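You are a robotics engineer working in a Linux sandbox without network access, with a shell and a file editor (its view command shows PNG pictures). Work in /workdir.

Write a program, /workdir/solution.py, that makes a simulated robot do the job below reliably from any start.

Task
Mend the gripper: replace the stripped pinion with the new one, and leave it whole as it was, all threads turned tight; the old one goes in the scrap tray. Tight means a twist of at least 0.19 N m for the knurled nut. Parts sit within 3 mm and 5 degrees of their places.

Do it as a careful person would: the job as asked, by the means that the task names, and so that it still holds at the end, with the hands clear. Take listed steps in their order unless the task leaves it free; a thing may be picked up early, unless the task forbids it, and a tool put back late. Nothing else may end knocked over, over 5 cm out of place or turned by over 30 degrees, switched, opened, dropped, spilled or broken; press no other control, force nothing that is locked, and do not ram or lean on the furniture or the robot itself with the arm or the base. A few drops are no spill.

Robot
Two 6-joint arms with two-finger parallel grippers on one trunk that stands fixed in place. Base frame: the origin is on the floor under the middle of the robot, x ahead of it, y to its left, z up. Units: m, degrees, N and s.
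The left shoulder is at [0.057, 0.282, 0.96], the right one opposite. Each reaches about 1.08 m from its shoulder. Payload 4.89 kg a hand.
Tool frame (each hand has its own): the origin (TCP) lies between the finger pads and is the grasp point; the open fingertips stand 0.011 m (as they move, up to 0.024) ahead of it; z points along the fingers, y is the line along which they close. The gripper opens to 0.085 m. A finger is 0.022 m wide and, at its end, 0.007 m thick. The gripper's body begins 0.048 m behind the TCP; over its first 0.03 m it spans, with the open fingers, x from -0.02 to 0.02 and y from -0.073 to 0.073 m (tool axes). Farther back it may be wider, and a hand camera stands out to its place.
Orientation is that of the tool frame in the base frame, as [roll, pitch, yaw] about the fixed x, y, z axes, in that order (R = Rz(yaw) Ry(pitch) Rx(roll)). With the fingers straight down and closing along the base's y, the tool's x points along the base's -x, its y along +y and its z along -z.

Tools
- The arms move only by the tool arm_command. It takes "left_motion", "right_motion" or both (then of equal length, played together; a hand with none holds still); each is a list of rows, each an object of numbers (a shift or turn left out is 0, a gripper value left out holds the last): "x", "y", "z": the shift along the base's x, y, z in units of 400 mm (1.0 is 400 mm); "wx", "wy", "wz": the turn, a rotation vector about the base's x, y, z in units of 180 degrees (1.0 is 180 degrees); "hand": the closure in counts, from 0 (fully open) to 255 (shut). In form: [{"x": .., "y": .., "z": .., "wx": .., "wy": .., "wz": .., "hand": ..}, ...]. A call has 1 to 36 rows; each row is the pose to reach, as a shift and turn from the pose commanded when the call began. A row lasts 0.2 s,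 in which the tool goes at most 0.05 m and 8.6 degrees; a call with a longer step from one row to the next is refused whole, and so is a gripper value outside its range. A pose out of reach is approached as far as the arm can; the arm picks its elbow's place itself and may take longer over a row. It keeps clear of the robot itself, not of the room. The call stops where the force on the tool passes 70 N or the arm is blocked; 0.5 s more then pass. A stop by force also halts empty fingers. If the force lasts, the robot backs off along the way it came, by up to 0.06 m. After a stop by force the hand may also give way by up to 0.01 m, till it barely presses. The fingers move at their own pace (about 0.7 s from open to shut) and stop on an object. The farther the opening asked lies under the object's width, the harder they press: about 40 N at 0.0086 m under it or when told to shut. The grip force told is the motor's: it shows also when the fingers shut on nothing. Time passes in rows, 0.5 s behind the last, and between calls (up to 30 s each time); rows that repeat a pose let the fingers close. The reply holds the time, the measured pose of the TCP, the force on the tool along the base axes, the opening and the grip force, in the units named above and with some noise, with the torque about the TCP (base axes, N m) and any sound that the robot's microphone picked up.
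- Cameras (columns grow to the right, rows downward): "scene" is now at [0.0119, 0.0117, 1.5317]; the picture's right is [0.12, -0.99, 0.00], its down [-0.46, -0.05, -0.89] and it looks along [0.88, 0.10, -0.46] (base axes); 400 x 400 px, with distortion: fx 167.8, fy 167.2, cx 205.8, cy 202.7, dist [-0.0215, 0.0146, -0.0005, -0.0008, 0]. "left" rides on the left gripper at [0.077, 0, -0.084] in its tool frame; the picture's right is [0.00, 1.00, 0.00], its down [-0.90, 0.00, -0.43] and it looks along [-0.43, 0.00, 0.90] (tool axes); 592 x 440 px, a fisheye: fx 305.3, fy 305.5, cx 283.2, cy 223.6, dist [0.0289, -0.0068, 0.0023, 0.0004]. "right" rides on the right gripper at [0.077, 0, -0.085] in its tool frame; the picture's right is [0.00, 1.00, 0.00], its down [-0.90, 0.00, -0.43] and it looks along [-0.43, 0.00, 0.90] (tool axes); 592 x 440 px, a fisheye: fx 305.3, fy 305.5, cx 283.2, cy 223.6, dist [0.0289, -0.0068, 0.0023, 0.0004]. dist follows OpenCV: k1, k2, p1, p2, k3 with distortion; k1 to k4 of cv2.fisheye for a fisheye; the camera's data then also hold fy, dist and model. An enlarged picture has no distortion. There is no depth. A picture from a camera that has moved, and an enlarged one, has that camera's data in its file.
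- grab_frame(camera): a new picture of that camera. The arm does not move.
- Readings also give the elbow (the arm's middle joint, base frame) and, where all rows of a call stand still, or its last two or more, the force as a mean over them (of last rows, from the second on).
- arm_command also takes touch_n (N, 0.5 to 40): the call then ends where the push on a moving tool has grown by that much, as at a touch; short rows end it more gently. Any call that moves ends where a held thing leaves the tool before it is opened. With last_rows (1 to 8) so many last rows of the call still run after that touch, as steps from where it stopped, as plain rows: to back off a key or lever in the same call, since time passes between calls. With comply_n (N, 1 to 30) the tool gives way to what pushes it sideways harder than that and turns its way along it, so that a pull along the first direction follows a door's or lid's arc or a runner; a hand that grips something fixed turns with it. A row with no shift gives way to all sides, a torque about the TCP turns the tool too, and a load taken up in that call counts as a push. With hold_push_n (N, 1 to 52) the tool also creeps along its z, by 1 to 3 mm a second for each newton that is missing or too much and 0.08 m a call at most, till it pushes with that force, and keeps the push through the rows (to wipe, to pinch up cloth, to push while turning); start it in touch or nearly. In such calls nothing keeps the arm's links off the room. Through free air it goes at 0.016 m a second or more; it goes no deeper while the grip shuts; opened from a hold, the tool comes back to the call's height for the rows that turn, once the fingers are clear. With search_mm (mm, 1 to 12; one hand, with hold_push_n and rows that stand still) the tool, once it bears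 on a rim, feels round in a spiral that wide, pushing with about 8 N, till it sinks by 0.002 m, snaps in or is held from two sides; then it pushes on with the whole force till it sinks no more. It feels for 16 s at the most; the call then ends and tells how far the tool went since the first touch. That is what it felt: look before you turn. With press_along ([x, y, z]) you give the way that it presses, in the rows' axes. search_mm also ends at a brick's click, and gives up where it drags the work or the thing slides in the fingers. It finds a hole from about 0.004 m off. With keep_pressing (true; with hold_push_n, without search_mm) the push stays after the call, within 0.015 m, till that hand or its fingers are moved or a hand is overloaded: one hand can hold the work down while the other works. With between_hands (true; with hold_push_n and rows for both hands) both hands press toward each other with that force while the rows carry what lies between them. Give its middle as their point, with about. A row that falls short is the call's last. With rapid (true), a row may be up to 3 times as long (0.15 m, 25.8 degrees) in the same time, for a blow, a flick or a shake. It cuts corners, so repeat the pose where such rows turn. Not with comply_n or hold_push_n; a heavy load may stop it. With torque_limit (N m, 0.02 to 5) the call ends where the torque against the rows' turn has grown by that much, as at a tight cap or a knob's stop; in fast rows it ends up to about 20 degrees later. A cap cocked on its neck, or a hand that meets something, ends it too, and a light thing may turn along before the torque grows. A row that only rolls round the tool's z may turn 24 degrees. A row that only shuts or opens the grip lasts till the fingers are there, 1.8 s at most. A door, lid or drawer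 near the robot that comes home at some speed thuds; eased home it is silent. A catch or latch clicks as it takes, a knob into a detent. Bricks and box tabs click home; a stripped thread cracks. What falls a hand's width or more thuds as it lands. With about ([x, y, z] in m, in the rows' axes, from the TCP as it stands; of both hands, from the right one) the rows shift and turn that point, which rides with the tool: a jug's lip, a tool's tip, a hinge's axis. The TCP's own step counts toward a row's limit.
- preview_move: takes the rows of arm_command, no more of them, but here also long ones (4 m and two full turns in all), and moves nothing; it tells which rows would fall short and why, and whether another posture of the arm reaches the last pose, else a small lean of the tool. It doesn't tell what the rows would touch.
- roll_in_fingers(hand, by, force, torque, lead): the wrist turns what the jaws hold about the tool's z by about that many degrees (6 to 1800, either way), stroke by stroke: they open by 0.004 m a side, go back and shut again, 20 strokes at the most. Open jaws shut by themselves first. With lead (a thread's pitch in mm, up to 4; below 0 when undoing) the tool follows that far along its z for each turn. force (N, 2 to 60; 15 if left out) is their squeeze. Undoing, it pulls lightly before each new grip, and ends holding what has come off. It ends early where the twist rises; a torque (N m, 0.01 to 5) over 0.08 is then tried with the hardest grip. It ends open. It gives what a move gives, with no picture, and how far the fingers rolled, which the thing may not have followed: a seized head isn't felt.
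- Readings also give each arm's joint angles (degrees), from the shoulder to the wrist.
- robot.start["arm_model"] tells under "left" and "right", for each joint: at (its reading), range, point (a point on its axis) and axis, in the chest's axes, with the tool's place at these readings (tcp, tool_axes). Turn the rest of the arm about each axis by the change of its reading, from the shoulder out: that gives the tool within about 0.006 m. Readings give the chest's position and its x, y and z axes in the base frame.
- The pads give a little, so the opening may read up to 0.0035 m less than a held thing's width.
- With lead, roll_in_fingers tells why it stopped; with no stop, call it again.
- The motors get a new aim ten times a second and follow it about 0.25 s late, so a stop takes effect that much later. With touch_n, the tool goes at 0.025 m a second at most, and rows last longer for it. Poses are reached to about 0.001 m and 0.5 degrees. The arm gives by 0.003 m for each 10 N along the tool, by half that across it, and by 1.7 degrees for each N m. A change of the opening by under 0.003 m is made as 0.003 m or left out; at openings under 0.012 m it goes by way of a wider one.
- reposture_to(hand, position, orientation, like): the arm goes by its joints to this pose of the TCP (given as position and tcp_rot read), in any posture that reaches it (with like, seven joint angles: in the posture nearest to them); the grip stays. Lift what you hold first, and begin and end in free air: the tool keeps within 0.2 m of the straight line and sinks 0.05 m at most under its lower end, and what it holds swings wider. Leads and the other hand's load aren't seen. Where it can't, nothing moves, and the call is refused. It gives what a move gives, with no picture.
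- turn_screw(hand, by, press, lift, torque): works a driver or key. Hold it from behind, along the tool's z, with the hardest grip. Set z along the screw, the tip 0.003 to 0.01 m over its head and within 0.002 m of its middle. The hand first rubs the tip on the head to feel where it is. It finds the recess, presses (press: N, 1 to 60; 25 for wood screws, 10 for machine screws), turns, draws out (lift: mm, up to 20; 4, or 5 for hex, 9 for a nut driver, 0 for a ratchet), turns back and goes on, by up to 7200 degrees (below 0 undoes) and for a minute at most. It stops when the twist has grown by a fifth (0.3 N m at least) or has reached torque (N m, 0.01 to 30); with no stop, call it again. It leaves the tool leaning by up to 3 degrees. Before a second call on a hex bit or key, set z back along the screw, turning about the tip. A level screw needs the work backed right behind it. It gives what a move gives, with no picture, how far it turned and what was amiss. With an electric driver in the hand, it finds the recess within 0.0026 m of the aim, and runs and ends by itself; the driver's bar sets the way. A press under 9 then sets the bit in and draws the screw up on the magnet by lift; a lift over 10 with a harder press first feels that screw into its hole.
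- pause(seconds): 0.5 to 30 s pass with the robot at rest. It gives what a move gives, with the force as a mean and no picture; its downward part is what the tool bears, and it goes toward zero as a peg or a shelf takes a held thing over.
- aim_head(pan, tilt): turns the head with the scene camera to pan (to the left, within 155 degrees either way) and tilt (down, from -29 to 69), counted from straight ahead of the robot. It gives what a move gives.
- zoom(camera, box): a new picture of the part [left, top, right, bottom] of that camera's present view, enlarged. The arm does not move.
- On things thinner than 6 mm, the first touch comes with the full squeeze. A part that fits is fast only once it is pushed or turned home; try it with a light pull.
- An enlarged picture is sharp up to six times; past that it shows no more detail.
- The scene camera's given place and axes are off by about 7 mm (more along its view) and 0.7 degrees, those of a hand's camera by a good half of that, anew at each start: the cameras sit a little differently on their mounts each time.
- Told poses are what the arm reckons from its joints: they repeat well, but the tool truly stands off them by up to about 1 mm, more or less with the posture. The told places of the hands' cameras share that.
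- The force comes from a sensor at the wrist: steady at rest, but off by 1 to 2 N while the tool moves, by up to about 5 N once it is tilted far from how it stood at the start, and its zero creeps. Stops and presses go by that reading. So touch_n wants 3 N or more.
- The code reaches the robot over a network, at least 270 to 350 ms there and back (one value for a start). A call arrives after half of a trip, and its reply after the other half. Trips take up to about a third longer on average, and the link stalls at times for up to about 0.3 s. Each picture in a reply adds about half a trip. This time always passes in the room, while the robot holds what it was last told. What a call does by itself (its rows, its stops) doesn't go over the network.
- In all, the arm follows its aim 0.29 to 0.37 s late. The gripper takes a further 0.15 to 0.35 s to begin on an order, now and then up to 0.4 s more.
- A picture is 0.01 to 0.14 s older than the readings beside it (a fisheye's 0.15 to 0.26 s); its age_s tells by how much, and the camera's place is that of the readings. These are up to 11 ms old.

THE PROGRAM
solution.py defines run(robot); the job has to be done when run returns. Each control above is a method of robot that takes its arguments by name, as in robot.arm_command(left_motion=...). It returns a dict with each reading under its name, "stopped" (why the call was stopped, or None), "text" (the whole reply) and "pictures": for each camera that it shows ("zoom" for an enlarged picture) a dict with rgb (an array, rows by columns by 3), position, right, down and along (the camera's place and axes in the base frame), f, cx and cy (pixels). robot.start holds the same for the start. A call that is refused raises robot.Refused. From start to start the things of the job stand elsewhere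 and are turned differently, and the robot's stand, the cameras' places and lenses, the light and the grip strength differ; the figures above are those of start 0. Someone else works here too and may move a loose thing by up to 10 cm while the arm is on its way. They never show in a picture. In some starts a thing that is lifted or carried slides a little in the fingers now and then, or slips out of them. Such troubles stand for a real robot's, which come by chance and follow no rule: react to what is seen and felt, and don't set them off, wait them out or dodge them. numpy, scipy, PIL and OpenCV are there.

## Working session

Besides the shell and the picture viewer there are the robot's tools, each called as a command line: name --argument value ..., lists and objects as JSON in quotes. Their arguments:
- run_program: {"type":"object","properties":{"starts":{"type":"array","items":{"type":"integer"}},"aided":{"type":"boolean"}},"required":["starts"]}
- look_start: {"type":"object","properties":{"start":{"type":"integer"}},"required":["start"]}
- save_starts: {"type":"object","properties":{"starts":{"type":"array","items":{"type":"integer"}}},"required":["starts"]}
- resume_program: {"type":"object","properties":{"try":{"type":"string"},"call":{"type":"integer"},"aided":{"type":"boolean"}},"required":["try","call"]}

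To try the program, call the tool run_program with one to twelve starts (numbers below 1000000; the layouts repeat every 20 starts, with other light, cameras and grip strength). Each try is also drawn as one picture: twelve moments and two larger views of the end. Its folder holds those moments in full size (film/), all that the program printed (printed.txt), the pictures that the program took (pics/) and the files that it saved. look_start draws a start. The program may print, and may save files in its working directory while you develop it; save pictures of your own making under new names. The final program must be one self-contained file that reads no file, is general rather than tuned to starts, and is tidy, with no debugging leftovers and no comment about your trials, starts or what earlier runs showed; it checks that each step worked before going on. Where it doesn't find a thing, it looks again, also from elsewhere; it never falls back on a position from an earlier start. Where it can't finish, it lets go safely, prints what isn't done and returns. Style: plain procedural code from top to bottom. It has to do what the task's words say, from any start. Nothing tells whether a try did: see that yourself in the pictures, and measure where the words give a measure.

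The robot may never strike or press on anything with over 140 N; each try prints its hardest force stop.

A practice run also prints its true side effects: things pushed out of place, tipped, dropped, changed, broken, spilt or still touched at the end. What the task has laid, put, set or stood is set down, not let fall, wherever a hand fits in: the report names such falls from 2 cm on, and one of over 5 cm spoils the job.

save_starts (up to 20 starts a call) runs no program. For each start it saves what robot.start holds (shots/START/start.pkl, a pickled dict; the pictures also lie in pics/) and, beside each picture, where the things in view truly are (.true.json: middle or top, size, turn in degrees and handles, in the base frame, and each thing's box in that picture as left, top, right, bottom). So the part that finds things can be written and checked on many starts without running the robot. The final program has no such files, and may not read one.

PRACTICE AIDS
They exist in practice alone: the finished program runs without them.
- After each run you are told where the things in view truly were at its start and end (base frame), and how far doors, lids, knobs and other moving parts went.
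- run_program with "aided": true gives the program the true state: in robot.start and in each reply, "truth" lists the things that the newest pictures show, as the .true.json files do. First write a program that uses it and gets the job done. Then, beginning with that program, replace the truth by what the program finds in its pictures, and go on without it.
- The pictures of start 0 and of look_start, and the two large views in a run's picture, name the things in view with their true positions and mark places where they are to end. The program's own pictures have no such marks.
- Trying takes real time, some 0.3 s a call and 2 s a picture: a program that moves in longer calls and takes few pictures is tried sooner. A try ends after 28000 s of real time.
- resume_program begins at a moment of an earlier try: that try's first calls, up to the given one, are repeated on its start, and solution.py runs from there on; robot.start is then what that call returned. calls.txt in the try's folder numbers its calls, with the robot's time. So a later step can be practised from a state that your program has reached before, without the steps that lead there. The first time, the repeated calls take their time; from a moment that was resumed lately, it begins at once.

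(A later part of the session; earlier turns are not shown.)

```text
 up t37 [0.606, -0.002, 0.872] rel [0.1, -0.6, 2.9] spin 143 tilt 0 w 0.0176 g 24.9  
 over t39 [0.697, 0.05, 0.872] rel [0.0, 0.1, 3.0] spin 144 tilt 0 w 0.0176 g 24.2  
 away t42 [0.626, 0.129, 0.872] rel [0.7, -0.9, 3.5] spin 143 tilt 0 w 0.0176 g 24.6  
 down t44 [0.626, 0.13, 0.762] rel [0.4, 0.1, 2.6] spin 143 tilt 0 w 0.0176 g 24.5  
 set t46 [0.626, 0.13, 0.751] rel [0.8, -0.0, 2.1] spin 143 tilt 0 w 0.0176 g 24.1  
grip2 t56 [0.626, 0.129, 0.751] rel [-0.6, -0.7, 1.8] spin 170 tilt 0 w 0.0176 g 36.4  
 lift t57 [0.626, 0.129, 0.768] rel [-0.4, -0.9, 2.0] spin 170 tilt 0 w 0.0176 g 36.7  
 up t59 [0.605, 0.13, 0.872] rel [0.3, -0.4, 2.6] spin 154 tilt 0 w 0.0168 g 37.0  
 over t62 [0.697, 0.049, 0.872] rel [-0.7, 0.1, 2.9] spin 154 tilt 0 w 0.0168 g 36.5  
 away t65 [0.626, 0.02, 0.873] rel [0.5, -0.2, 2.0] spin 154 tilt 0 w 0.0168 g 36.8  
 down t67 [0.627, 0.019, 0.762] rel [0.1, -0.8, 2.6] spin 154 tilt 0 w 0.0168 g 37.1  
 set t68 [0.627, 0.019, 0.751] rel [0.4, -0.9, 1.9] spin 154 tilt 0 w 0.0168 g 36.8  
grip3 t80 [0.627, 0.018, 0.751] rel [-0.3, -0.9, 2.6] spin 189 tilt 0 w 0.0176 g 21.4  
 lift t81 [0.626, 0.018, 0.767] rel [0.4, -1.4, 3.0] spin 189 tilt 0 w 0.0176 g 22.3  
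 up t82 [0.606, 0.019, 0.872] rel [0.8, -0.5, 3.1] spin 189 tilt 0 w 0.0176 g 21.5  
 over t85 [0.697, 0.05, 0.872] rel [0.2, 0.1, 3.5] spin 190 tilt 0 w 0.0176 g 21.5  
 away t88 [0.626, 0.1, 0.872] rel [0.9, -0.5, 3.2] spin 206 tilt 1 w 0.0168 g 19.2  
 down t90 [0.626, 0.1, 0.762] rel [0.9, 0.3, 2.7] spin 206 tilt 0 w 0.0168 g 19.5  
 set t92 [0.627, 0.099, 0.75] rel [0.4, -0.8, 3.3] spin 206 tilt 0 w 0.0168 g 19.9  
grip4 t102 [0.626, 0.098, 0.751] rel [-0.4, -0.7, 2.4] spin 236 tilt 0 w 0.0176 g 36.3  
 lift t103 [0.626, 0.098, 0.767] rel [-0.5, -1.0, 2.5] spin 236 tilt 1 w 0.0176 g 37.3  
 up t105 [0.606, 0.099, 0.872] rel [-0.1, -0.4, 2.3] spin 236 tilt 1 w 0.0176 g 36.7  
 over t107 [0.696, 0.048, 0.872] rel [-1.2, -0.9, 3.3] spin 236 tilt 1 w 0.0176 g 37.3  
 away t111 [0.627, 0.01, 0.873] rel [-0.1, -0.3, 2.4] spin 236 tilt 0 w 0.0176 g 36.6  
 down t112 [0.626, 0.009, 0.762] rel [0.3, -0.8, 3.0] spin 235 tilt 1 w 0.0176 g 36.5  
 set t114 [0.627, 0.009, 0.751] rel [-0.2, -0.7, 2.2] spin 236 tilt 0 w 0.0176 g 36.5

start 23: the program ran to its end; ended at 124 s after 66 calls; force stops 0; side effects: none; picture: runs/011_start23/film.png
truly, at the start (base frame, m): rack jaw middle [0.784, 0.06, 0.817], turned -90.0 degrees; rack jaw middle [0.77, 0.04, 0.817], turned 90.0 degrees; new pinion middle [0.734, -0.11, 0.754], turned -70.0 degrees; shaft bracket middle [0.777, 0.05, 0.823], turned -90.0 degrees; knurled nut middle [0.736, 0.05, 0.83], turned -90.0 degrees; knurled nut middle [0.818, 0.05, 0.83], turned -90.0 degrees; stripped pinion middle [0.777, 0.049, 0.795], turned 0.0 degrees; grip scrap top [0.777, 0.24, 0.744], turned -90.0 degrees; motor driver middle [0.722, 0.425, 0.758], turned -90.0 degrees; control board middle [0.737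, 0.495, 0.758], turned -90.0 degrees; range sensor middle [0.792, 0.38, 0.763], turned -90.0 degrees; beacon middle [0.807, 0.47, 0.762], turned -90.0 degrees; battery pack middle [0.742, 0.57, 0.758], turned -90.0 degrees; module board middle [0.807, 0.47, 0.744], turned -90.0 degrees; gear motor middle [0.832, 0.556, 0.76], turned -133.0 degrees; rover wheel middle [0.882, 0.465, 0.756], turned -90.0 degrees
truly, at the end (base frame, m): rack jaw middle [0.784, 0.06, 0.817], turned -90.0 degrees; rack jaw middle [0.77, 0.04, 0.817], turned 90.0 degrees; new pinion middle [0.677, 0.01, 0.75], turned 83.0 degrees; shaft bracket middle [0.777, 0.05, 0.823], turned -90.0 degrees; knurled nut middle [0.736, 0.05, 0.83], turned -90.0 degrees; knurled nut middle [0.818, 0.05, 0.83], turned -90.0 degrees; stripped pinion middle [0.777, 0.049, 0.795], turned 0.0 degrees; grip scrap top [0.777, 0.24, 0.744], turned -90.0 degrees; gripper body middle [0.777, 0.05, 0.785], turned -90.0 degrees; spares tray middle [0.734, -0.11, 0.749], turned -70.0 degrees; scrap tray middle [0.777, 0.24, 0.749], turned -90.0 degrees; planet gear middle [0.727, -0.267, 0.755], turned -90.0 degrees; planet gear middle [0.807, -0.267, 0.755], turned -90.0 degrees; leaflet middle [1.017, 0.014, 0.873], turned -87.0 degrees; planet gear middle [0.887, -0.267, 0.755], turned -90.0 degrees; range sensor middle [0.792, 0.38, 0.763], turned -90.0 degrees
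 w 0.0175 g 46.2  
 set t25 [0.677, 0.0, 0.751] rel [0.3, 0.6, 1.9] spin 148 tilt 1 w 0.0175 g 46.7  
grip1 t36 [0.677, 0.0, 0.751] rel [0.2, -0.1, 2.3] spin 183 tilt 0 w 0.0178 g 22.3  
 lift t37 [0.677, 0.0, 0.767] rel [0.2, -0.0, 2.8] spin 183 tilt 0 w 0.0178 g 22.3  
 up t39 [0.657, 0.0, 0.872] rel [0.4, 0.1, 2.8] spin 183 tilt 0 w 0.0178 g 22.7  
 over t42 [0.747, 0.05, 0.872] rel [-0.3, -0.1, 3.0] spin 183 tilt 0 w 0.0178 g 22.4  
 away t45 [0.677, 0.131, 0.873] rel [-0.3, 0.4, 2.3] spin 183 tilt 0 w 0.0178 g 22.5  
 down t47 [0.677, 0.13, 0.762] rel [0.4, -0.1, 3.0] spin 183 tilt 0 w 0.0178 g 22.4  
 set t48 [0.677, 0.13, 0.75] rel [0.4, -0.4, 3.2] spin 183 tilt 0 w 0.0178 g 21.7  
grip2 t59 [0.677, 0.13, 0.751] rel [0.1, -0.4, 2.0] spin 204 tilt 0 w 0.0168 g 46.6  
 lift t61 [0.677, 0.13, 0.767] rel [-0.1, -0.4, 2.8] spin 204 tilt 0 w 0.0168 g 46.7  
 up t63 [0.657, 0.13, 0.872] rel [-0.5, 0.4, 2.8] spin 204 tilt 1 w 0.0168 g 46.7  
 over t66 [0.746, 0.049, 0.873] rel [-0.6, -0.7, 2.4] spin 204 tilt 0 w 0.0168 g 47.1  
 away t69 [0.678, 0.02, 0.874] rel [-0.5, 0.3, 1.0] spin 203 tilt 0 w 0.0164 g 47.0  
 down t71 [0.677, 0.02, 0.764] rel [-0.3, 0.3, 0.8] spin 202 tilt 0 w 0.0164 g 47.0  
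 set t72 [0.677, 0.02, 0.752] rel [-0.4, 0.3, 0.4] spin 202 tilt 0 w 0.0164 g 47.5  
grip3 t84 [0.677, 0.02, 0.751] rel [-0.0, -0.2, 2.0] spin 236 tilt 0 w 0.0175 g 22.5  
 lift t85 [0.677, 0.02, 0.767] rel [0.1, -0.3, 2.8] spin 236 tilt 0 w 0.0175 g 22.6  
 up t87 [0.657, 0.02, 0.872] rel [0.1, 0.2, 2.6] spin 236 tilt 0 w 0.0175 g 22.7  
 over t90 [0.747, 0.049, 0.872] rel [-0.7, 0.1, 2.9] spin 236 tilt 0 w 0.0175 g 22.8  
 away t93 [0.677, 0.1, 0.873] rel [0.0, -0.0, 2.5] spin 236 tilt 0 w 0.0175 g 23.1  
 down t95 [0.677, 0.1, 0.762] rel [0.0, -0.0, 2.7] spin 236 tilt 0 w 0.0175 g 23.2  
 set t97 [0.678, 0.1, 0.751] rel [-0.7, -0.1, 1.7] spin 236 tilt 0 w 0.0175 g 23.1  
grip4 t107 [0.678, 0.1, 0.751] rel [0.1, 0.2, 2.0] spin 263 tilt 0 w 0.0175 g 47.0  
 lift t109 [0.677, 0.1, 0.768] rel [0.7, -0.3, 2.3] spin 263 tilt 0 w 0.0175 g 46.8  
 up t111 [0.657, 0.1, 0.872] rel [0.4, -0.3, 2.9] spin 263 tilt 0 w 0.0175 g 46.7  
 over t113 [0.747, 0.05, 0.873] rel [-0.1, 0.0, 2.0] spin 263 tilt 0 w 0.0175 g 46.9  
 away t117 [0.677, 0.01, 0.872] rel [0.3, -0.3, 2.9] spin 263 tilt 0 w 0.0175 g 47.0  
 down t118 [0.676, 0.01, 0.763] rel [0.7, -0.1, 2.4] spin 263 tilt 0 w 0.0175 g 46.6  
 set t120 [0.676, 0.01, 0.751] rel [1.0, -0.3, 2.1] spin 263 tilt 0 w 0.0175 g 46.5

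start 24: the program ran to its end; ended at 111 s after 64 calls; force stops 0; side effects: none; picture: runs/011_start24/film.png
truly, at the start (base frame, m): rack jaw middle [0.784, -0.09, 0.817], turned -90.0 degrees; rack jaw middle [0.77, -0.11, 0.817], turned 90.0 degrees; new pinion middle [0.74, -0.308, 0.754], turned -89.0 degrees; shaft bracket middle [0.777, -0.1, 0.823], turned -90.0 degrees; knurled nut middle [0.736, -0.1, 0.83], turned -90.0 degrees; knurled nut middle [0.818, -0.1, 0.83], turned -90.0 degrees; stripped pinion middle [0.777, -0.101, 0.795], turned 0.0 degrees; grip scrap top [0.777, 0.09, 0.744], turned -90.0 degrees; planet gear middle [0.727, -0.417, 0.755], turned -90.0 degrees; spares tray middle [0.74, -0.308, 0.749], turned -89.0 degrees; planet gear middle [0.807, -0.417, 0.755], turned -90.0 degrees; motor driver middle [0.722, 0.275, 0.758], turned -90.0 degrees; scrap tray middle [0.777, 0.09, 0.749], turned -90.0 degrees; range sensor middle [0.792, 0.23, 0.763], turned -90.0 degrees; ring gear board middle [0.807, -0.515, 0.744], turned -90.0 degrees; control board middle [0.737, 0.345, 0.758], turned -90.0 degrees
truly, at the end (base frame, m): rack jaw middle [0.784, -0.09, 0.817], turned -90.0 degrees; rack jaw middle [0.77, -0.11, 0.817], turned 90.0 degrees; new pinion middle [0.678, -0.14, 0.75], turned 158.0 degrees; shaft bracket middle [0.777, -0.1, 0.823], turned -90.0 degrees; knurled nut middle [0.736, -0.1, 0.83], turned -90.0 degrees; knurled nut middle [0.818, -0.1, 0.83], turned -90.0 degrees; stripped pinion middle [0.777, -0.101, 0.795], turned 0.0 degrees; grip scrap top [0.777, 0.09, 0.744], turned -90.0 degrees; gripper body middle [0.777, -0.1, 0.785], turned -90.0 degrees; spares tray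 middle [0.74, -0.308, 0.749], turned -89.0 degrees; scrap tray middle [0.777, 0.09, 0.749], turned -90.0 degrees; leaflet middle [0.97, -0.069, 0.873], turned -93.0 degrees; planet gear middle [0.727, -0.417, 0.755], turned -90.0 degrees; planet gear middle [0.807, -0.417, 0.755], turned -90.0 degrees; planet gear middle [0.887, -0.417, 0.755], turned -90.0 degrees; range sensor middle [0.792, 0.23, 0.763], turned -90.0 degrees
2.4] spin 81 tilt 1 w 0.0177 g 47.4  
 away t20 [0.678, -0.151, 0.873] rel [-0.7, -0.7, 2.5] spin 81 tilt 0 w 0.0177 g 48.1  
 down t22 [0.677, -0.15, 0.762] rel [-0.3, -0.1, 3.0] spin 81 tilt 0 w 0.0177 g 47.8  
 set t23 [0.677, -0.15, 0.751] rel [0.2, 0.1, 2.2] spin 81 tilt 0 w 0.0177 g 48.1  
grip1 t34 [0.677, -0.15, 0.751] rel [0.4, -0.1, 2.3] spin 58 tilt 0 w 0.0177 g 22.8  
 lift t36 [0.677, -0.15, 0.767] rel [0.1, -0.1, 3.1] spin 58 tilt 0 w 0.0177 g 23.9  
 up t37 [0.657, -0.15, 0.872] rel [-0.1, -0.0, 3.2] spin 58 tilt 0 w 0.0177 g 23.2  
 over t40 [0.747, -0.101, 0.871] rel [0.6, -0.3, 3.5] spin 58 tilt 0 w 0.0177 g 23.0  
 away t43 [0.677, -0.021, 0.872] rel [-0.2, -0.4, 2.8] spin 58 tilt 0 w 0.0177 g 23.6  
 down t45 [0.677, -0.021, 0.762] rel [0.2, -0.7, 3.2] spin 58 tilt 0 w 0.0177 g 23.1  
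 set t47 [0.677, -0.021, 0.75] rel [0.1, -0.6, 3.3] spin 59 tilt 0 w 0.0177 g 23.1  
grip2 t57 [0.678, -0.021, 0.751] rel [-0.5, -0.3, 2.1] spin 24 tilt 0 w 0.0169 g 46.8  
 lift t58 [0.678, -0.021, 0.767] rel [-0.7, -0.5, 3.0] spin 24 tilt 0 w 0.0169 g 48.0  
 up t60 [0.657, -0.021, 0.872] rel [-0.4, -0.3, 2.6] spin 24 tilt 0 w 0.0169 g 47.6  
 over t63 [0.747, -0.101, 0.872] rel [0.6, -0.4, 2.8] spin 25 tilt 0 w 0.0169 g 47.9  
 away t66 [0.677, -0.13, 0.873] rel [0.3, 0.2, 2.1] spin 25 tilt 0 w 0.0169 g 48.0  
 down t68 [0.677, -0.13, 0.763] rel [-0.2, 0.3, 2.0] spin 25 tilt 0 w 0.0169 g 48.0  
 set t70 [0.678, -0.131, 0.751] rel [-0.7, -0.7, 2.1] spin 25 tilt 0 w 0.0169 g 47.8  
grip3 t81 [0.678, -0.132, 0.751] rel [0.4, -0.4, 2.2] spin 359 tilt 1 w 0.0179 g 27.9  
 lift t82 [0.677, -0.134, 0.75] rel [2.4, -1.8, 19.6] spin 337 tilt 0 w 0.0127 g 0.0 stopped in row 2 (right hand): the held thing left the tool; the commanded pose is now the measured one 
SLIP
  after t85 [0.677, -0.134, 0.75] rel [2.4, -1.8, 19.5] spin 337 tilt 0 w 0.0127 g 0.1  
grip4 t95 [0.678, -0.134, 0.751] rel [-0.9, -0.2, 1.8] spin 337 tilt 0 w 0.0164 g 47.8  
 lift t97 [0.678, -0.134, 0.767] rel [-0.9, -0.2, 2.9] spin 337 tilt 0 w 0.0164 g 47.9  
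 up t98 [0.658, -0.134, 0.873] rel [-1.0, -0.9, 2.4] spin 337 tilt 0 w 0.0164 g 47.6  
 over t101 [0.747, -0.1, 0.873] rel [-0.2, -0.3, 2.0] spin 337 tilt 0 w 0.0164 g 48.0  
 away t105 [0.678, -0.141, 0.873] rel [-1.5, -0.9, 1.9] spin 338 tilt 0 w 0.0164 g 47.0  
 down t106 [0.677, -0.14, 0.763] rel [-0.5, -0.2, 1.9] spin 338 tilt 0 w 0.0164 g 47.6  
 set t108 [0.678, -0.14, 0.751] rel [-0.8, -0.0, 1.9] spin 338 tilt 0 w 0.0164 g 48.0

start 25: the program ran to its end; ended at 107 s after 66 calls; force stops 0; side effects: none; picture: runs/011_start25/film.png
truly, at the start (base frame, m): rack jaw middle [0.784, -0.09, 0.817], turned -90.0 degrees; rack jaw middle [0.77, -0.11, 0.817], turned 90.0 degrees; new pinion middle [0.766, -0.264, 0.754], turned -91.0 degrees; shaft bracket middle [0.777, -0.1, 0.823], turned -90.0 degrees; knurled nut middle [0.736, -0.1, 0.83], turned -90.0 degrees; knurled nut middle [0.818, -0.1, 0.83], turned -90.0 degrees; stripped pinion middle [0.777, -0.101, 0.795], turned 0.0 degrees; grip scrap top [0.777, 0.09, 0.744], turned -90.0 degrees; motor driver middle [0.722, 0.275, 0.758], turned -90.0 degrees; planet gear middle [0.727, -0.417, 0.755], turned -90.0 degrees; range sensor middle [0.792, 0.23, 0.763], turned -90.0 degrees; scrap tray middle [0.777, 0.09, 0.749], turned -90.0 degrees; planet gear middle [0.807, -0.417, 0.755], turned -90.0 degrees; control board middle [0.737, 0.345, 0.758], turned -90.0 degrees; spares tray middle [0.766, -0.264, 0.749], turned -91.0 degrees; beacon middle [0.807, 0.32, 0.762], turned -90.0 degrees
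truly, at the end (base frame, m): rack jaw middle [0.784, -0.09, 0.817], turned -90.0 degrees; rack jaw middle [0.77, -0.11, 0.817], turned 90.0 degrees; new pinion middle [0.689, -0.068, 0.75], turned 145.0 degrees; shaft bracket middle [0.777, -0.1, 0.823], turned -90.0 degrees; knurled nut middle [0.736, -0.1, 0.83], turned -90.0 degrees; knurled nut middle [0.818, -0.1, 0.83], turned -90.0 degrees; stripped pinion middle [0.777, -0.101, 0.795], turned 0.0 degrees; grip scrap top [0.777, 0.09, 0.744], turned -90.0 degrees; gripper body middle [0.777, -0.1, 0.785], turned -90.0 degrees; scrap tray middle [0.777, 0.09, 0.749], turned -90.0 degrees; spares tray middle [0.766, -0.264, 0.749], turned -91.0 degrees; leaflet middle [0.979, -0.083, 0.873], turned -82.0 degrees; range sensor middle [0.792, 0.23, 0.763], turned -90.0 degrees; planet gear middle [0.727, -0.417, 0.755], turned -90.0 degrees; rover wheel middle [0.882, 0.227, 0.756], turned -90.0 degrees; planet gear middle [0.807, -0.417, 0.755], turned -90.0 degrees
[0.8, -0.1, 1.7] spin 60 tilt 0 w 0.0171 g 45.8  
 set t22 [0.677, -0.15, 0.751] rel [-0.1, -0.1, 1.6] spin 60 tilt 0 w 0.0171 g 45.6  
grip1 t32 [0.677, -0.149, 0.751] rel [-0.6, 0.7, 1.8] spin 37 tilt 0 w 0.0176 g 22.0  
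 lift t33 [0.677, -0.149, 0.768] rel [-0.7, 0.6, 2.2] spin 37 tilt 0 w 0.0176 g 22.2  
 up t34 [0.657, -0.15, 0.873] rel [-0.3, 0.2, 2.3] spin 37 tilt 0 w 0.0176 g 22.5  
 over t37 [0.747, -0.099, 0.872] rel [-0.9, -0.2, 2.4] spin 36 tilt 0 w 0.0176 g 21.6  
 away t40 [0.677, -0.02, 0.872] rel [0.3, 0.1, 2.8] spin 37 tilt 0 w 0.0176 g 22.2  
 down t42 [0.677, -0.02, 0.763] rel [-0.4, -0.1, 2.1] spin 37 tilt 0 w 0.0176 g 22.1  
 set t44 [0.677, -0.02, 0.751] rel [-0.2, -0.1, 1.9] spin 37 tilt 0 w 0.0176 g 21.8  
grip2 t54 [0.677, -0.02, 0.751] rel [0.1, -0.1, 1.8] spin 3 tilt 0 w 0.0179 g 45.9  
 lift t55 [0.677, -0.02, 0.768] rel [-0.0, 0.0, 2.3] spin 3 tilt 0 w 0.0179 g 45.9  
 up t56 [0.656, -0.02, 0.872] rel [0.4, 0.2, 2.1] spin 3 tilt 0 w 0.0179 g 22.7  
 over t59 [0.747, -0.1, 0.873] rel [-0.0, 0.3, 1.9] spin 3 tilt 0 w 0.0179 g 46.0  
 away t62 [0.677, -0.13, 0.873] rel [0.3, -0.2, 1.9] spin 4 tilt 0 w 0.0179 g 45.8  
 down t64 [0.677, -0.129, 0.763] rel [-0.2, 0.5, 2.0] spin 4 tilt 0 w 0.0179 g 46.2  
 set t66 [0.677, -0.129, 0.751] rel [0.4, 0.6, 1.7] spin 4 tilt 0 w 0.0179 g 45.7  
grip3 t75 [0.677, -0.129, 0.751] rel [-0.1, 0.5, 2.0] spin 339 tilt 0 w 0.0168 g 15.9  
 lift t77 [0.677, -0.129, 0.767] rel [-0.4, 0.3, 2.9] spin 339 tilt 0 w 0.0168 g 16.3  
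 up t78 [0.656, -0.128, 0.872] rel [0.4, 0.7, 3.1] spin 339 tilt 0 w 0.0168 g 15.6  
 over t81 [0.747, -0.1, 0.872] rel [-0.4, -0.2, 2.7] spin 338 tilt 0 w 0.0168 g 15.2  
 away t84 [0.676, -0.049, 0.872] rel [0.4, 0.8, 2.4] spin 339 tilt 0 w 0.0168 g 15.7  
 down t86 [0.677, -0.049, 0.763] rel [0.2, 0.6, 1.8] spin 339 tilt 0 w 0.0168 g 15.3  
 set t87 [0.677, -0.049, 0.75] rel [-0.1, 0.8, 3.0] spin 339 tilt 0 w 0.0168 g 15.8  
grip4 t97 [0.676, -0.049, 0.751] rel [1.0, 0.5, 1.6] spin 307 tilt 0 w 0.0176 g 45.5  
 lift t98 [0.676, -0.049, 0.767] rel [1.0, 0.5, 2.5] spin 307 tilt 0 w 0.0176 g 45.7  
 up t100 [0.656, -0.049, 0.872] rel [1.1, 0.6, 2.6] spin 307 tilt 0 w 0.0176 g 46.1  
 over t102 [0.689, -0.068, 0.75] rel [-1.8, 24.2, 125.1] spin 259 tilt 0 w 0.0 g 35.4 stopped in row 5 (right hand): the held thing left the tool; the commanded pose is now the measured one ['heard: thud']
SLIP
  after t104 [0.689, -0.068, 0.75] rel [-1.6, 24.3, 124.8] spin 259 tilt 0 w 0.0 g 34.9

start 26: the program ran to its end; ended at 122 s after 66 calls; force stops 0; side effects: none; picture: runs/011_start26/film.png
truly, at the start (base frame, m): rack jaw middle [0.784, 0.01, 0.817], turned -90.0 degrees; rack jaw middle [0.77, -0.01, 0.817], turned 90.0 degrees; new pinion middle [0.736, -0.168, 0.754], turned -93.0 degrees; shaft bracket middle [0.777, 0.0, 0.823], turned -90.0 degrees; knurled nut middle [0.736, 0.0, 0.83], turned -90.0 degrees; knurled nut middle [0.818, 0.0, 0.83], turned -90.0 degrees; stripped pinion middle [0.777, -0.001, 0.795], turned 0.0 degrees; grip scrap top [0.777, 0.19, 0.744], turned -90.0 degrees; spares tray middle [0.736, -0.168, 0.749], turned -93.0 degrees; planet gear middle [0.727, -0.317, 0.755], turned -90.0 degrees; motor driver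 middle [0.722, 0.375, 0.758], turned -90.0 degrees; planet gear middle [0.807, -0.317, 0.755], turned -90.0 degrees; range sensor middle [0.792, 0.33, 0.763], turned -90.0 degrees; control board middle [0.737, 0.445, 0.758], turned -90.0 degrees; scrap tray middle [0.777, 0.19, 0.749], turned -90.0 degrees; gripper body middle [0.777, 0.0, 0.785], turned -90.0 degrees
truly, at the end (base frame, m): rack jaw middle [0.784, 0.01, 0.817], turned -90.0 degrees; rack jaw middle [0.77, -0.01, 0.817], turned 90.0 degrees; new pinion middle [0.677, -0.041, 0.75], turned 113.0 degrees; shaft bracket middle [0.777, 0.0, 0.823], turned -90.0 degrees; knurled nut middle [0.736, 0.0, 0.83], turned -90.0 degrees; knurled nut middle [0.818, 0.0, 0.83], turned -90.0 degrees; stripped pinion middle [0.777, -0.001, 0.795], turned 0.0 degrees; grip scrap top [0.777, 0.19, 0.744], turned -90.0 degrees; gripper body middle [0.777, 0.0, 0.785], turned -90.0 degrees; spares tray middle [0.736, -0.168, 0.749], turned -93.0 degrees; scrap tray middle [0.777, 0.19, 0.749], turned -90.0 degrees; leaflet middle [0.975, -0.013, 0.873], turned -93.0 degrees; planet gear middle [0.727, -0.317, 0.755], turned -90.0 degrees; planet gear middle [0.807, -0.317, 0.755], turned -90.0 degrees; planet gear middle [0.887, -0.317, 0.755], turned -90.0 degrees; range sensor middle [0.792, 0.33, 0.763], turned -90.0 degrees
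166 g 37.4  
 set t23 [0.677, -0.05, 0.751] rel [0.1, 0.0, 2.4] spin 67 tilt 0 w 0.0166 g 37.9  
grip1 t34 [0.677, -0.049, 0.751] rel [-0.3, 0.6, 2.0] spin 36 tilt 0 w 0.0176 g 18.1  
 lift t35 [0.677, -0.049, 0.768] rel [-0.4, 0.5, 2.1] spin 36 tilt 0 w 0.0176 g 18.2  
 up t37 [0.657, -0.05, 0.873] rel [-0.0, 0.2, 2.0] spin 36 tilt 0 w 0.0176 g 17.6  
 over t40 [0.747, 0.0, 0.872] rel [0.1, 0.1, 2.7] spin 36 tilt 1 w 0.0176 g 18.9  
 away t43 [0.676, 0.081, 0.872] rel [0.6, 0.6, 2.8] spin 36 tilt 1 w 0.0176 g 18.4  
 down t45 [0.677, 0.081, 0.762] rel [0.1, 0.8, 2.8] spin 36 tilt 1 w 0.0176 g 17.9  
 set t47 [0.677, 0.081, 0.751] rel [0.3, 0.6, 2.2] spin 36 tilt 0 w 0.0176 g 19.0  
grip2 t58 [0.677, 0.081, 0.751] rel [0.3, 0.1, 2.0] spin 356 tilt 0 w 0.0179 g 37.1  
 lift t59 [0.677, 0.081, 0.768] rel [-0.1, 0.1, 2.2] spin 356 tilt 0 w 0.0179 g 38.1  
 up t61 [0.656, 0.081, 0.873] rel [0.7, 0.3, 1.8] spin 356 tilt 0 w 0.0179 g 37.8  
 over t64 [0.747, 0.0, 0.873] rel [0.2, 0.2, 2.0] spin 357 tilt 0 w 0.0179 g 37.5  
 away t67 [0.676, -0.03, 0.873] rel [0.7, 0.2, 2.0] spin 356 tilt 0 w 0.0179 g 37.9  
 down t69 [0.677, -0.03, 0.762] rel [-0.1, 0.0, 2.5] spin 357 tilt 0 w 0.0179 g 38.0  
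 set t70 [0.677, -0.03, 0.751] rel [0.2, -0.1, 1.9] spin 357 tilt 0 w 0.0179 g 37.7  
grip3 t81 [0.677, -0.03, 0.751] rel [-0.0, 0.1, 1.9] spin 325 tilt 1 w 0.0176 g 18.5  
 lift t83 [0.677, -0.03, 0.768] rel [-0.3, 0.2, 1.9] spin 325 tilt 1 w 0.0176 g 18.3  
 up t84 [0.657, -0.029, 0.873] rel [-0.3, 0.7, 2.0] spin 332 tilt 1 w 0.0173 g 16.8  
 over t87 [0.747, 0.0, 0.873] rel [0.3, 0.1, 2.5] spin 332 tilt 1 w 0.0173 g 16.8  
 away t91 [0.677, 0.05, 0.873] rel [0.7, -0.3, 1.9] spin 332 tilt 1 w 0.0173 g 16.8  
 down t92 [0.677, 0.05, 0.762] rel [0.0, -0.2, 2.5] spin 333 tilt 1 w 0.0173 g 16.5  
 set t94 [0.677, 0.05, 0.751] rel [-0.3, -0.4, 2.0] spin 333 tilt 1 w 0.0173 g 16.8  
grip4 t105 [0.676, 0.051, 0.751] rel [0.5, 0.3, 2.0] spin 294 tilt 0 w 0.0166 g 37.3  
 lift t107 [0.676, 0.051, 0.767] rel [0.8, 0.6, 2.5] spin 294 tilt 0 w 0.0166 g 37.8  
 up t108 [0.656, 0.051, 0.873] rel [0.8, 0.4, 1.6] spin 294 tilt 0 w 0.0166 g 37.9  
 over t111 [0.747, 0.0, 0.873] rel [0.1, -0.0, 2.1] spin 294 tilt 0 w 0.0166 g 37.8  
 away t114 [0.677, -0.04, 0.875] rel [0.4, 0.0, 0.6] spin 293 tilt 0 w 0.0163 g 37.5  
 down t116 [0.676, -0.039, 0.764] rel [1.0, 0.5, 0.6] spin 293 tilt 0 w 0.0163 g 37.9  
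 set t118 [0.677, -0.04, 0.752] rel [0.0, 0.0, 0.4] spin 293 tilt 0 w 0.0163 g 37.3

start 27: the program ran to its end; ended at 117 s after 66 calls; force stops 0; side effects: none; picture: runs/011_start27/film.png
truly, at the start (base frame, m): rack jaw middle [0.834, -0.04, 0.817], turned -90.0 degrees; rack jaw middle [0.82, -0.06, 0.817], turned 90.0 degrees; new pinion middle [0.821, -0.228, 0.754], turned -106.0 degrees; shaft bracket middle [0.827, -0.05, 0.823], turned -90.0 degrees; knurled nut middle [0.786, -0.05, 0.83], turned -90.0 degrees; knurled nut middle [0.868, -0.05, 0.83], turned -90.0 degrees; stripped pinion middle [0.827, -0.051, 0.795], turned 0.0 degrees; grip scrap top [0.827, 0.14, 0.744], turned -90.0 degrees; motor driver middle [0.772, 0.325, 0.758], turned -90.0 degrees; scrap tray middle [0.827, 0.14, 0.749], turned -90.0 degrees; planet gear middle [0.777, -0.367, 0.755], turned -90.0 degrees; spares tray middle [0.821, -0.228, 0.749], turned -106.0 degrees; range sensor middle [0.842, 0.28, 0.763], turned -90.0 degrees; gripper body middle [0.827, -0.05, 0.785], turned -90.0 degrees; control board middle [0.787, 0.395, 0.758], turned -90.0 degrees
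truly, at the end (base frame, m): rack jaw middle [0.834, -0.04, 0.817], turned -90.0 degrees; rack jaw middle [0.82, -0.06, 0.817], turned 90.0 degrees; new pinion middle [0.727, -0.09, 0.75], turned 123.0 degrees; shaft bracket middle [0.827, -0.05, 0.823], turned -90.0 degrees; knurled nut middle [0.868, -0.05, 0.83], turned -90.0 degrees; stripped pinion middle [0.827, -0.051, 0.795], turned 0.0 degrees; grip scrap top [0.827, 0.14, 0.744], turned -90.0 degrees; gripper body middle [0.827, -0.05, 0.785], turned -90.0 degrees; spares tray middle [0.821, -0.228, 0.749], turned -106.0 degrees; scrap tray middle [0.827, 0.14, 0.749], turned -90.0 degrees; planet gear middle [0.777, -0.367, 0.755], turned -90.0 degrees; leaflet middle [1.041, -0.041, 0.873], turned -95.0 degrees; planet gear middle [0.857, -0.367, 0.755], turned -90.0 degrees; planet gear middle [0.937, -0.367, 0.755], turned -90.0 degrees; range sensor middle [0.842, 0.28, 0.763], turned -90.0 degrees; ring gear board middle [0.857, -0.465, 0.744], turned -90.0 degrees
0.0171 g 45.0  
 set t23 [0.726, -0.1, 0.751] rel [0.9, 0.1, 2.5] spin 61 tilt 0 w 0.0171 g 44.2  
grip1 t33 [0.726, -0.1, 0.751] rel [0.1, -0.1, 1.9] spin 35 tilt 0 w 0.0175 g 21.4  
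 lift t34 [0.726, -0.1, 0.767] rel [-0.1, 0.1, 2.7] spin 35 tilt 0 w 0.0175 g 21.5  
 up t36 [0.706, -0.1, 0.873] rel [-0.0, 0.3, 2.2] spin 35 tilt 0 w 0.0175 g 22.1  
 over t39 [0.797, -0.049, 0.873] rel [-0.9, -0.2, 2.0] spin 35 tilt 0 w 0.0175 g 22.2  
 away t42 [0.728, 0.03, 0.873] rel [-0.7, 0.1, 2.1] spin 35 tilt 0 w 0.0175 g 21.8  
 down t44 [0.727, 0.03, 0.763] rel [0.2, -0.0, 2.2] spin 35 tilt 0 w 0.0175 g 21.2  
 set t46 [0.728, 0.03, 0.751] rel [-0.6, -0.1, 1.8] spin 35 tilt 0 w 0.0175 g 21.5  
grip2 t56 [0.728, 0.03, 0.751] rel [0.1, 0.0, 2.4] spin 1 tilt 1 w 0.0178 g 44.6  
 lift t57 [0.728, 0.03, 0.768] rel [-0.4, 0.3, 2.2] spin 1 tilt 1 w 0.0178 g 45.4  
 up t59 [0.708, 0.03, 0.873] rel [0.2, -0.1, 2.2] spin 1 tilt 1 w 0.0178 g 45.2  
 over t61 [0.798, -0.05, 0.872] rel [-0.1, -0.3, 2.9] spin 1 tilt 1 w 0.0178 g 45.2  
 away t65 [0.727, -0.08, 0.872] rel [0.1, -0.5, 2.7] spin 1 tilt 1 w 0.0178 g 44.8  
 down t66 [0.727, -0.079, 0.762] rel [0.1, 0.5, 3.1] spin 1 tilt 1 w 0.0178 g 44.8  
 set t68 [0.727, -0.079, 0.751] rel [0.2, 0.7, 2.3] spin 1 tilt 1 w 0.0178 g 44.6  
grip3 t79 [0.727, -0.079, 0.751] rel [0.0, -0.0, 2.3] spin 336 tilt 0 w 0.0168 g 17.3  
 lift t80 [0.727, -0.079, 0.768] rel [-0.1, -0.1, 2.5] spin 336 tilt 0 w 0.0168 g 17.5  
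 up t82 [0.707, -0.079, 0.872] rel [0.1, -0.1, 3.0] spin 336 tilt 0 w 0.0168 g 17.5  
 over t85 [0.797, -0.05, 0.873] rel [0.2, 0.3, 2.7] spin 336 tilt 0 w 0.0168 g 17.1  
 away t88 [0.727, 0.0, 0.872] rel [0.0, 0.0, 3.1] spin 336 tilt 0 w 0.0168 g 17.0  
 down t90 [0.727, 0.0, 0.762] rel [0.3, -0.1, 3.0] spin 336 tilt 0 w 0.0168 g 17.7  
 set t91 [0.727, 0.0, 0.751] rel [0.3, -0.2, 2.3] spin 336 tilt 0 w 0.0168 g 17.7  
grip4 t102 [0.727, 0.001, 0.751] rel [-0.8, 0.4, 2.3] spin 304 tilt 1 w 0.0175 g 45.2  
 lift t103 [0.727, 0.001, 0.767] rel [-0.8, 0.5, 3.3] spin 304 tilt 1 w 0.0175 g 44.7  
 up t105 [0.707, 0.001, 0.872] rel [-0.7, 0.6, 3.0] spin 304 tilt 1 w 0.0175 g 45.0  
 over t107 [0.797, -0.049, 0.872] rel [-0.9, -0.0, 3.5] spin 303 tilt 1 w 0.0175 g 44.8  
 away t111 [0.727, -0.09, 0.872] rel [0.2, 0.1, 3.3] spin 303 tilt 0 w 0.0175 g 45.2  
 down t112 [0.727, -0.09, 0.762] rel [0.0, -0.2, 2.7] spin 303 tilt 0 w 0.0175 g 44.9  
 set t114 [0.727, -0.09, 0.751] rel [0.3, -0.2, 2.5] spin 303 tilt 0 w 0.0175 g 45.2

start 28: the program ran to its end; ended at 121 s after 66 calls; force stops 0; side effects: none; picture: runs/011_start28/film.png
truly, at the start (base frame, m): rack jaw middle [0.784, 0.11, 0.817], turned -90.0 degrees; rack jaw middle [0.77, 0.09, 0.817], turned 90.0 degrees; new pinion middle [0.759, -0.082, 0.754], turned -99.0 degrees; shaft bracket middle [0.777, 0.1, 0.823], turned -90.0 degrees; knurled nut middle [0.736, 0.1, 0.83], turned -90.0 degrees; knurled nut middle [0.818, 0.1, 0.83], turned -90.0 degrees; stripped pinion middle [0.777, 0.099, 0.795], turned 0.0 degrees; grip scrap top [0.777, 0.29, 0.744], turned -90.0 degrees; planet gear middle [0.727, -0.217, 0.755], turned -90.0 degrees; scrap tray middle [0.777, 0.29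, 0.749], turned -90.0 degrees; spares tray middle [0.759, -0.082, 0.749], turned -99.0 degrees; motor driver middle [0.722, 0.475, 0.758], turned -90.0 degrees; planet gear middle [0.807, -0.217, 0.755], turned -90.0 degrees; gripper body middle [0.777, 0.1, 0.785], turned -90.0 degrees; range sensor middle [0.792, 0.43, 0.763], turned -90.0 degrees; hand knob middle [0.72, -0.415, 0.758], turned 0.0 degrees
truly, at the end (base frame, m): rack jaw middle [0.784, 0.11, 0.817], turned -90.0 degrees; rack jaw middle [0.77, 0.09, 0.817], turned 90.0 degrees; new pinion middle [0.677, 0.06, 0.75], turned 40.0 degrees; shaft bracket middle [0.777, 0.1, 0.823], turned -90.0 degrees; knurled nut middle [0.736, 0.1, 0.83], turned -90.0 degrees; knurled nut middle [0.818, 0.1, 0.83], turned -90.0 degrees; stripped pinion middle [0.777, 0.099, 0.795], turned 0.0 degrees; grip scrap top [0.777, 0.29, 0.744], turned -90.0 degrees; gripper body middle [0.777, 0.1, 0.785], turned -90.0 degrees; spares tray middle [0.759, -0.082, 0.749], turned -99.0 degrees; leaflet middle [0.958, 0.085, 0.873], turned -89.0 degrees; scrap tray middle [0.777, 0.29, 0.749], turned -90.0 degrees; planet gear middle [0.727, -0.217, 0.755], turned -90.0 degrees; planet gear middle [0.807, -0.217, 0.755], turned -90.0 degrees; planet gear middle [0.887, -0.217, 0.755], turned -90.0 degrees; range sensor middle [0.792, 0.43, 0.763], turned -90.0 degrees
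7 g 42.5  
 set t24 [0.677, 0.05, 0.751] rel [-0.1, -0.4, 1.9] spin 115 tilt 0 w 0.0167 g 42.9  
grip1 t35 [0.677, 0.05, 0.751] rel [0.2, -0.1, 2.4] spin 146 tilt 1 w 0.0175 g 21.2  
 lift t36 [0.677, 0.05, 0.767] rel [0.2, 0.1, 2.8] spin 146 tilt 1 w 0.0175 g 20.9  
 up t38 [0.657, 0.05, 0.872] rel [0.1, -0.5, 2.8] spin 146 tilt 1 w 0.0175 g 20.7  
 over t41 [0.747, 0.1, 0.872] rel [-0.3, 0.3, 2.8] spin 146 tilt 1 w 0.0175 g 20.5  
 away t44 [0.677, 0.18, 0.873] rel [-0.2, -0.2, 2.2] spin 146 tilt 1 w 0.0175 g 21.4  
 down t46 [0.677, 0.18, 0.762] rel [0.1, -0.2, 2.7] spin 146 tilt 1 w 0.0175 g 21.0  
 set t48 [0.677, 0.18, 0.751] rel [0.5, -0.0, 2.2] spin 146 tilt 1 w 0.0175 g 20.7  
grip2 t58 [0.677, 0.18, 0.75] rel [0.1, -0.2, 3.1] spin 167 tilt 0 w 0.0175 g 42.7  
 lift t60 [0.677, 0.18, 0.768] rel [-0.2, -0.1, 2.1] spin 167 tilt 0 w 0.0175 g 42.4  
 up t61 [0.656, 0.18, 0.872] rel [0.4, -0.4, 2.8] spin 167 tilt 0 w 0.0175 g 42.9  
 over t64 [0.747, 0.1, 0.872] rel [-0.3, -0.0, 2.5] spin 168 tilt 0 w 0.0175 g 42.8  
 away t67 [0.677, 0.07, 0.873] rel [0.5, -0.1, 1.9] spin 167 tilt 0 w 0.0175 g 42.8  
 down t69 [0.677, 0.07, 0.762] rel [0.3, -0.3, 2.6] spin 167 tilt 0 w 0.0175 g 42.8  
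 set t71 [0.677, 0.07, 0.751] rel [0.2, -0.2, 1.9] spin 167 tilt 0 w 0.0175 g 42.8  
grip3 t82 [0.677, 0.07, 0.751] rel [-0.1, -0.2, 2.0] spin 196 tilt 0 w 0.0173 g 21.2  
 lift t84 [0.677, 0.07, 0.768] rel [0.1, -0.4, 1.7] spin 196 tilt 0 w 0.0173 g 21.0  
 up t85 [0.657, 0.07, 0.873] rel [-0.4, 0.0, 2.0] spin 196 tilt 0 w 0.0173 g 21.2  
 over t88 [0.747, 0.1, 0.873] rel [-0.3, -0.3, 2.1] spin 197 tilt 0 w 0.0173 g 20.8  
 away t91 [0.677, 0.15, 0.873] rel [0.3, 0.1, 1.8] spin 197 tilt 0 w 0.0173 g 20.5  
 down t93 [0.678, 0.15, 0.762] rel [-0.4, 0.1, 2.7] spin 197 tilt 0 w 0.0173 g 20.9  
 set t95 [0.678, 0.15, 0.751] rel [-0.6, -0.2, 1.9] spin 197 tilt 0 w 0.0173 g 21.3  
grip4 t105 [0.678, 0.15, 0.751] rel [-0.4, -0.3, 1.6] spin 221 tilt 1 w 0.0181 g 42.6  
 lift t106 [0.678, 0.15, 0.768] rel [-0.2, -0.3, 1.4] spin 221 tilt 1 w 0.0181 g 43.0  
 up t108 [0.658, 0.15, 0.873] rel [0.2, -0.3, 1.7] spin 221 tilt 1 w 0.0181 g 43.1  
 over t111 [0.747, 0.1, 0.873] rel [-0.2, 0.1, 1.8] spin 220 tilt 1 w 0.0181 g 42.6  
 away t114 [0.677, 0.06, 0.873] rel [0.3, -0.3, 2.6] spin 220 tilt 1 w 0.0181 g 43.1  
 down t116 [0.677, 0.06, 0.762] rel [-0.0, 0.0, 2.6] spin 220 tilt 1 w 0.0181 g 42.8  
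 set t118 [0.677, 0.06, 0.751] rel [0.2, 0.2, 1.9] spin 220 tilt 1 w 0.0181 g 42.6

start 29: the program ran to its end; ended at 123 s after 66 calls; force stops 0; side effects: none; picture: runs/011_start29/film.png
truly, at the start (base frame, m): rack jaw middle [0.784, 0.06, 0.817], turned -90.0 degrees; rack jaw middle [0.77, 0.04, 0.817], turned 90.0 degrees; new pinion middle [0.728, -0.139, 0.754], turned -68.0 degrees; shaft bracket middle [0.777, 0.05, 0.823], turned -90.0 degrees; knurled nut middle [0.736, 0.05, 0.83], turned -90.0 degrees; knurled nut middle [0.818, 0.05, 0.83], turned -90.0 degrees; stripped pinion middle [0.777, 0.049, 0.795], turned 0.0 degrees; grip scrap top [0.777, 0.24, 0.744], turned -90.0 degrees; scrap tray middle [0.777, 0.24, 0.749], turned -90.0 degrees; motor driver middle [0.722, 0.425, 0.758], turned -90.0 degrees; range sensor middle [0.792, 0.38, 0.763], turned -90.0 degrees; planet gear middle [0.727, -0.267, 0.755], turned -90.0 degrees; spares tray middle [0.728, -0.139, 0.749], turned -68.0 degrees; gripper body middle [0.777, 0.05, 0.785], turned -90.0 degrees; control board middle [0.737, 0.495, 0.758], turned -90.0 degrees; beacon middle [0.807, 0.47, 0.762], turned -90.0 degrees
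truly, at the end (base frame, m): rack jaw middle [0.784, 0.06, 0.817], turned -90.0 degrees; rack jaw middle [0.77, 0.04, 0.817], turned 90.0 degrees; new pinion middle [0.678, 0.011, 0.75], turned 113.0 degrees; shaft bracket middle [0.777, 0.05, 0.823], turned -90.0 degrees; knurled nut middle [0.736, 0.05, 0.83], turned -90.0 degrees; knurled nut middle [0.818, 0.05, 0.83], turned -90.0 degrees; stripped pinion middle [0.777, 0.049, 0.795], turned 0.0 degrees; grip scrap top [0.777, 0.24, 0.744], turned -90.0 degrees; gripper body middle [0.777, 0.05, 0.785], turned -90.0 degrees; spares tray middle [0.728, -0.139, 0.749], turned -68.0 degrees; scrap tray middle [0.777, 0.24, 0.749], turned -90.0 degrees; planet gear middle [0.727, -0.267, 0.755], turned -90.0 degrees; leaflet middle [0.986, 0.095, 0.873], turned -84.0 degrees; planet gear middle [0.807, -0.267, 0.755], turned -90.0 degrees; planet gear middle [0.887, -0.267, 0.755], turned -90.0 degrees; range sensor middle [0.792, 0.38, 0.763], turned -90.0 degrees
 153 tilt 0 w 0.0173 g 36.8  
 set t24 [0.678, 0.0, 0.751] rel [-0.4, 0.5, 1.9] spin 153 tilt 0 w 0.0173 g 36.9  
grip1 t35 [0.678, 0.001, 0.751] rel [0.9, 1.1, 2.1] spin 187 tilt 0 w 0.0176 g 18.0  
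 lift t36 [0.678, 0.001, 0.767] rel [0.8, 0.9, 2.5] spin 187 tilt 0 w 0.0176 g 18.3  
 up t38 [0.658, 0.001, 0.873] rel [0.5, 0.5, 2.0] spin 187 tilt 0 w 0.0176 g 17.8  
 over t40 [0.747, 0.051, 0.873] rel [0.8, 0.2, 2.2] spin 188 tilt 1 w 0.0176 g 17.8  
 away t44 [0.677, 0.131, 0.873] rel [0.6, 0.7, 1.8] spin 187 tilt 0 w 0.0176 g 18.0  
 down t46 [0.677, 0.13, 0.763] rel [0.5, 0.1, 2.2] spin 187 tilt 0 w 0.0176 g 18.2  
 set t48 [0.677, 0.13, 0.751] rel [0.5, 0.1, 2.0] spin 187 tilt 0 w 0.0176 g 17.9  
grip2 t58 [0.677, 0.131, 0.751] rel [0.9, 1.0, 2.2] spin 213 tilt 0 w 0.0176 g 36.9  
 lift t60 [0.677, 0.131, 0.767] rel [0.7, 0.9, 3.0] spin 213 tilt 0 w 0.0176 g 36.4  
 up t62 [0.656, 0.131, 0.872] rel [0.7, 0.7, 2.7] spin 213 tilt 0 w 0.0176 g 36.5  
 over t64 [0.748, 0.051, 0.872] rel [1.3, 0.5, 2.6] spin 212 tilt 0 w 0.0176 g 37.3  
 away t68 [0.677, 0.02, 0.872] rel [0.4, -0.2, 2.9] spin 212 tilt 0 w 0.0176 g 36.5  
 down t70 [0.677, 0.02, 0.763] rel [0.5, 0.3, 2.2] spin 212 tilt 0 w 0.0176 g 37.4  
 set t72 [0.677, 0.02, 0.751] rel [0.1, 0.0, 2.2] spin 212 tilt 0 w 0.0176 g 36.9  
grip3 t83 [0.677, 0.02, 0.751] rel [0.1, 0.4, 2.4] spin 245 tilt 0 w 0.0167 g 14.0  
 lift t84 [0.677, 0.02, 0.767] rel [0.2, 0.3, 3.1] spin 245 tilt 0 w 0.0167 g 14.1  
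 up t86 [0.657, 0.021, 0.872] rel [0.5, 0.8, 2.5] spin 245 tilt 0 w 0.0167 g 14.1  
 over t89 [0.748, 0.051, 0.873] rel [0.9, 0.9, 2.4] spin 245 tilt 0 w 0.0167 g 13.6  
 away t92 [0.677, 0.1, 0.873] rel [0.3, -0.1, 2.3] spin 245 tilt 0 w 0.0167 g 14.2  
 down t94 [0.677, 0.1, 0.763] rel [0.3, 0.2, 2.2] spin 245 tilt 0 w 0.0167 g 14.0  
 set t96 [0.677, 0.1, 0.751] rel [0.5, 0.3, 2.0] spin 245 tilt 0 w 0.0167 g 13.7  
grip4 t106 [0.677, 0.1, 0.751] rel [0.3, 0.2, 2.0] spin 272 tilt 0 w 0.018 g 36.5  
 lift t108 [0.677, 0.1, 0.767] rel [0.1, -0.1, 2.7] spin 272 tilt 0 w 0.018 g 36.9  
 up t110 [0.658, 0.1, 0.872] rel [-0.1, 0.3, 2.5] spin 274 tilt 0 w 0.018 g 36.6  
 over t112 [0.747, 0.051, 0.873] rel [0.9, 0.0, 2.3] spin 273 tilt 0 w 0.018 g 37.0  
 away t116 [0.678, 0.01, 0.873] rel [-0.5, 0.3, 2.4] spin 293 tilt 0 w 0.0167 g 36.9  
 down t118 [0.678, 0.011, 0.763] rel [-0.4, 0.5, 2.1] spin 293 tilt 0 w 0.0167 g 36.9  
 set t119 [0.678, 0.011, 0.751] rel [-0.6, 0.7, 1.8] spin 293 tilt 0 w 0.0167 g 36.7

start 30: the program ran to its end; ended at 120 s after 66 calls; force stops 0; side effects: none; picture: runs/011_start30/film.png
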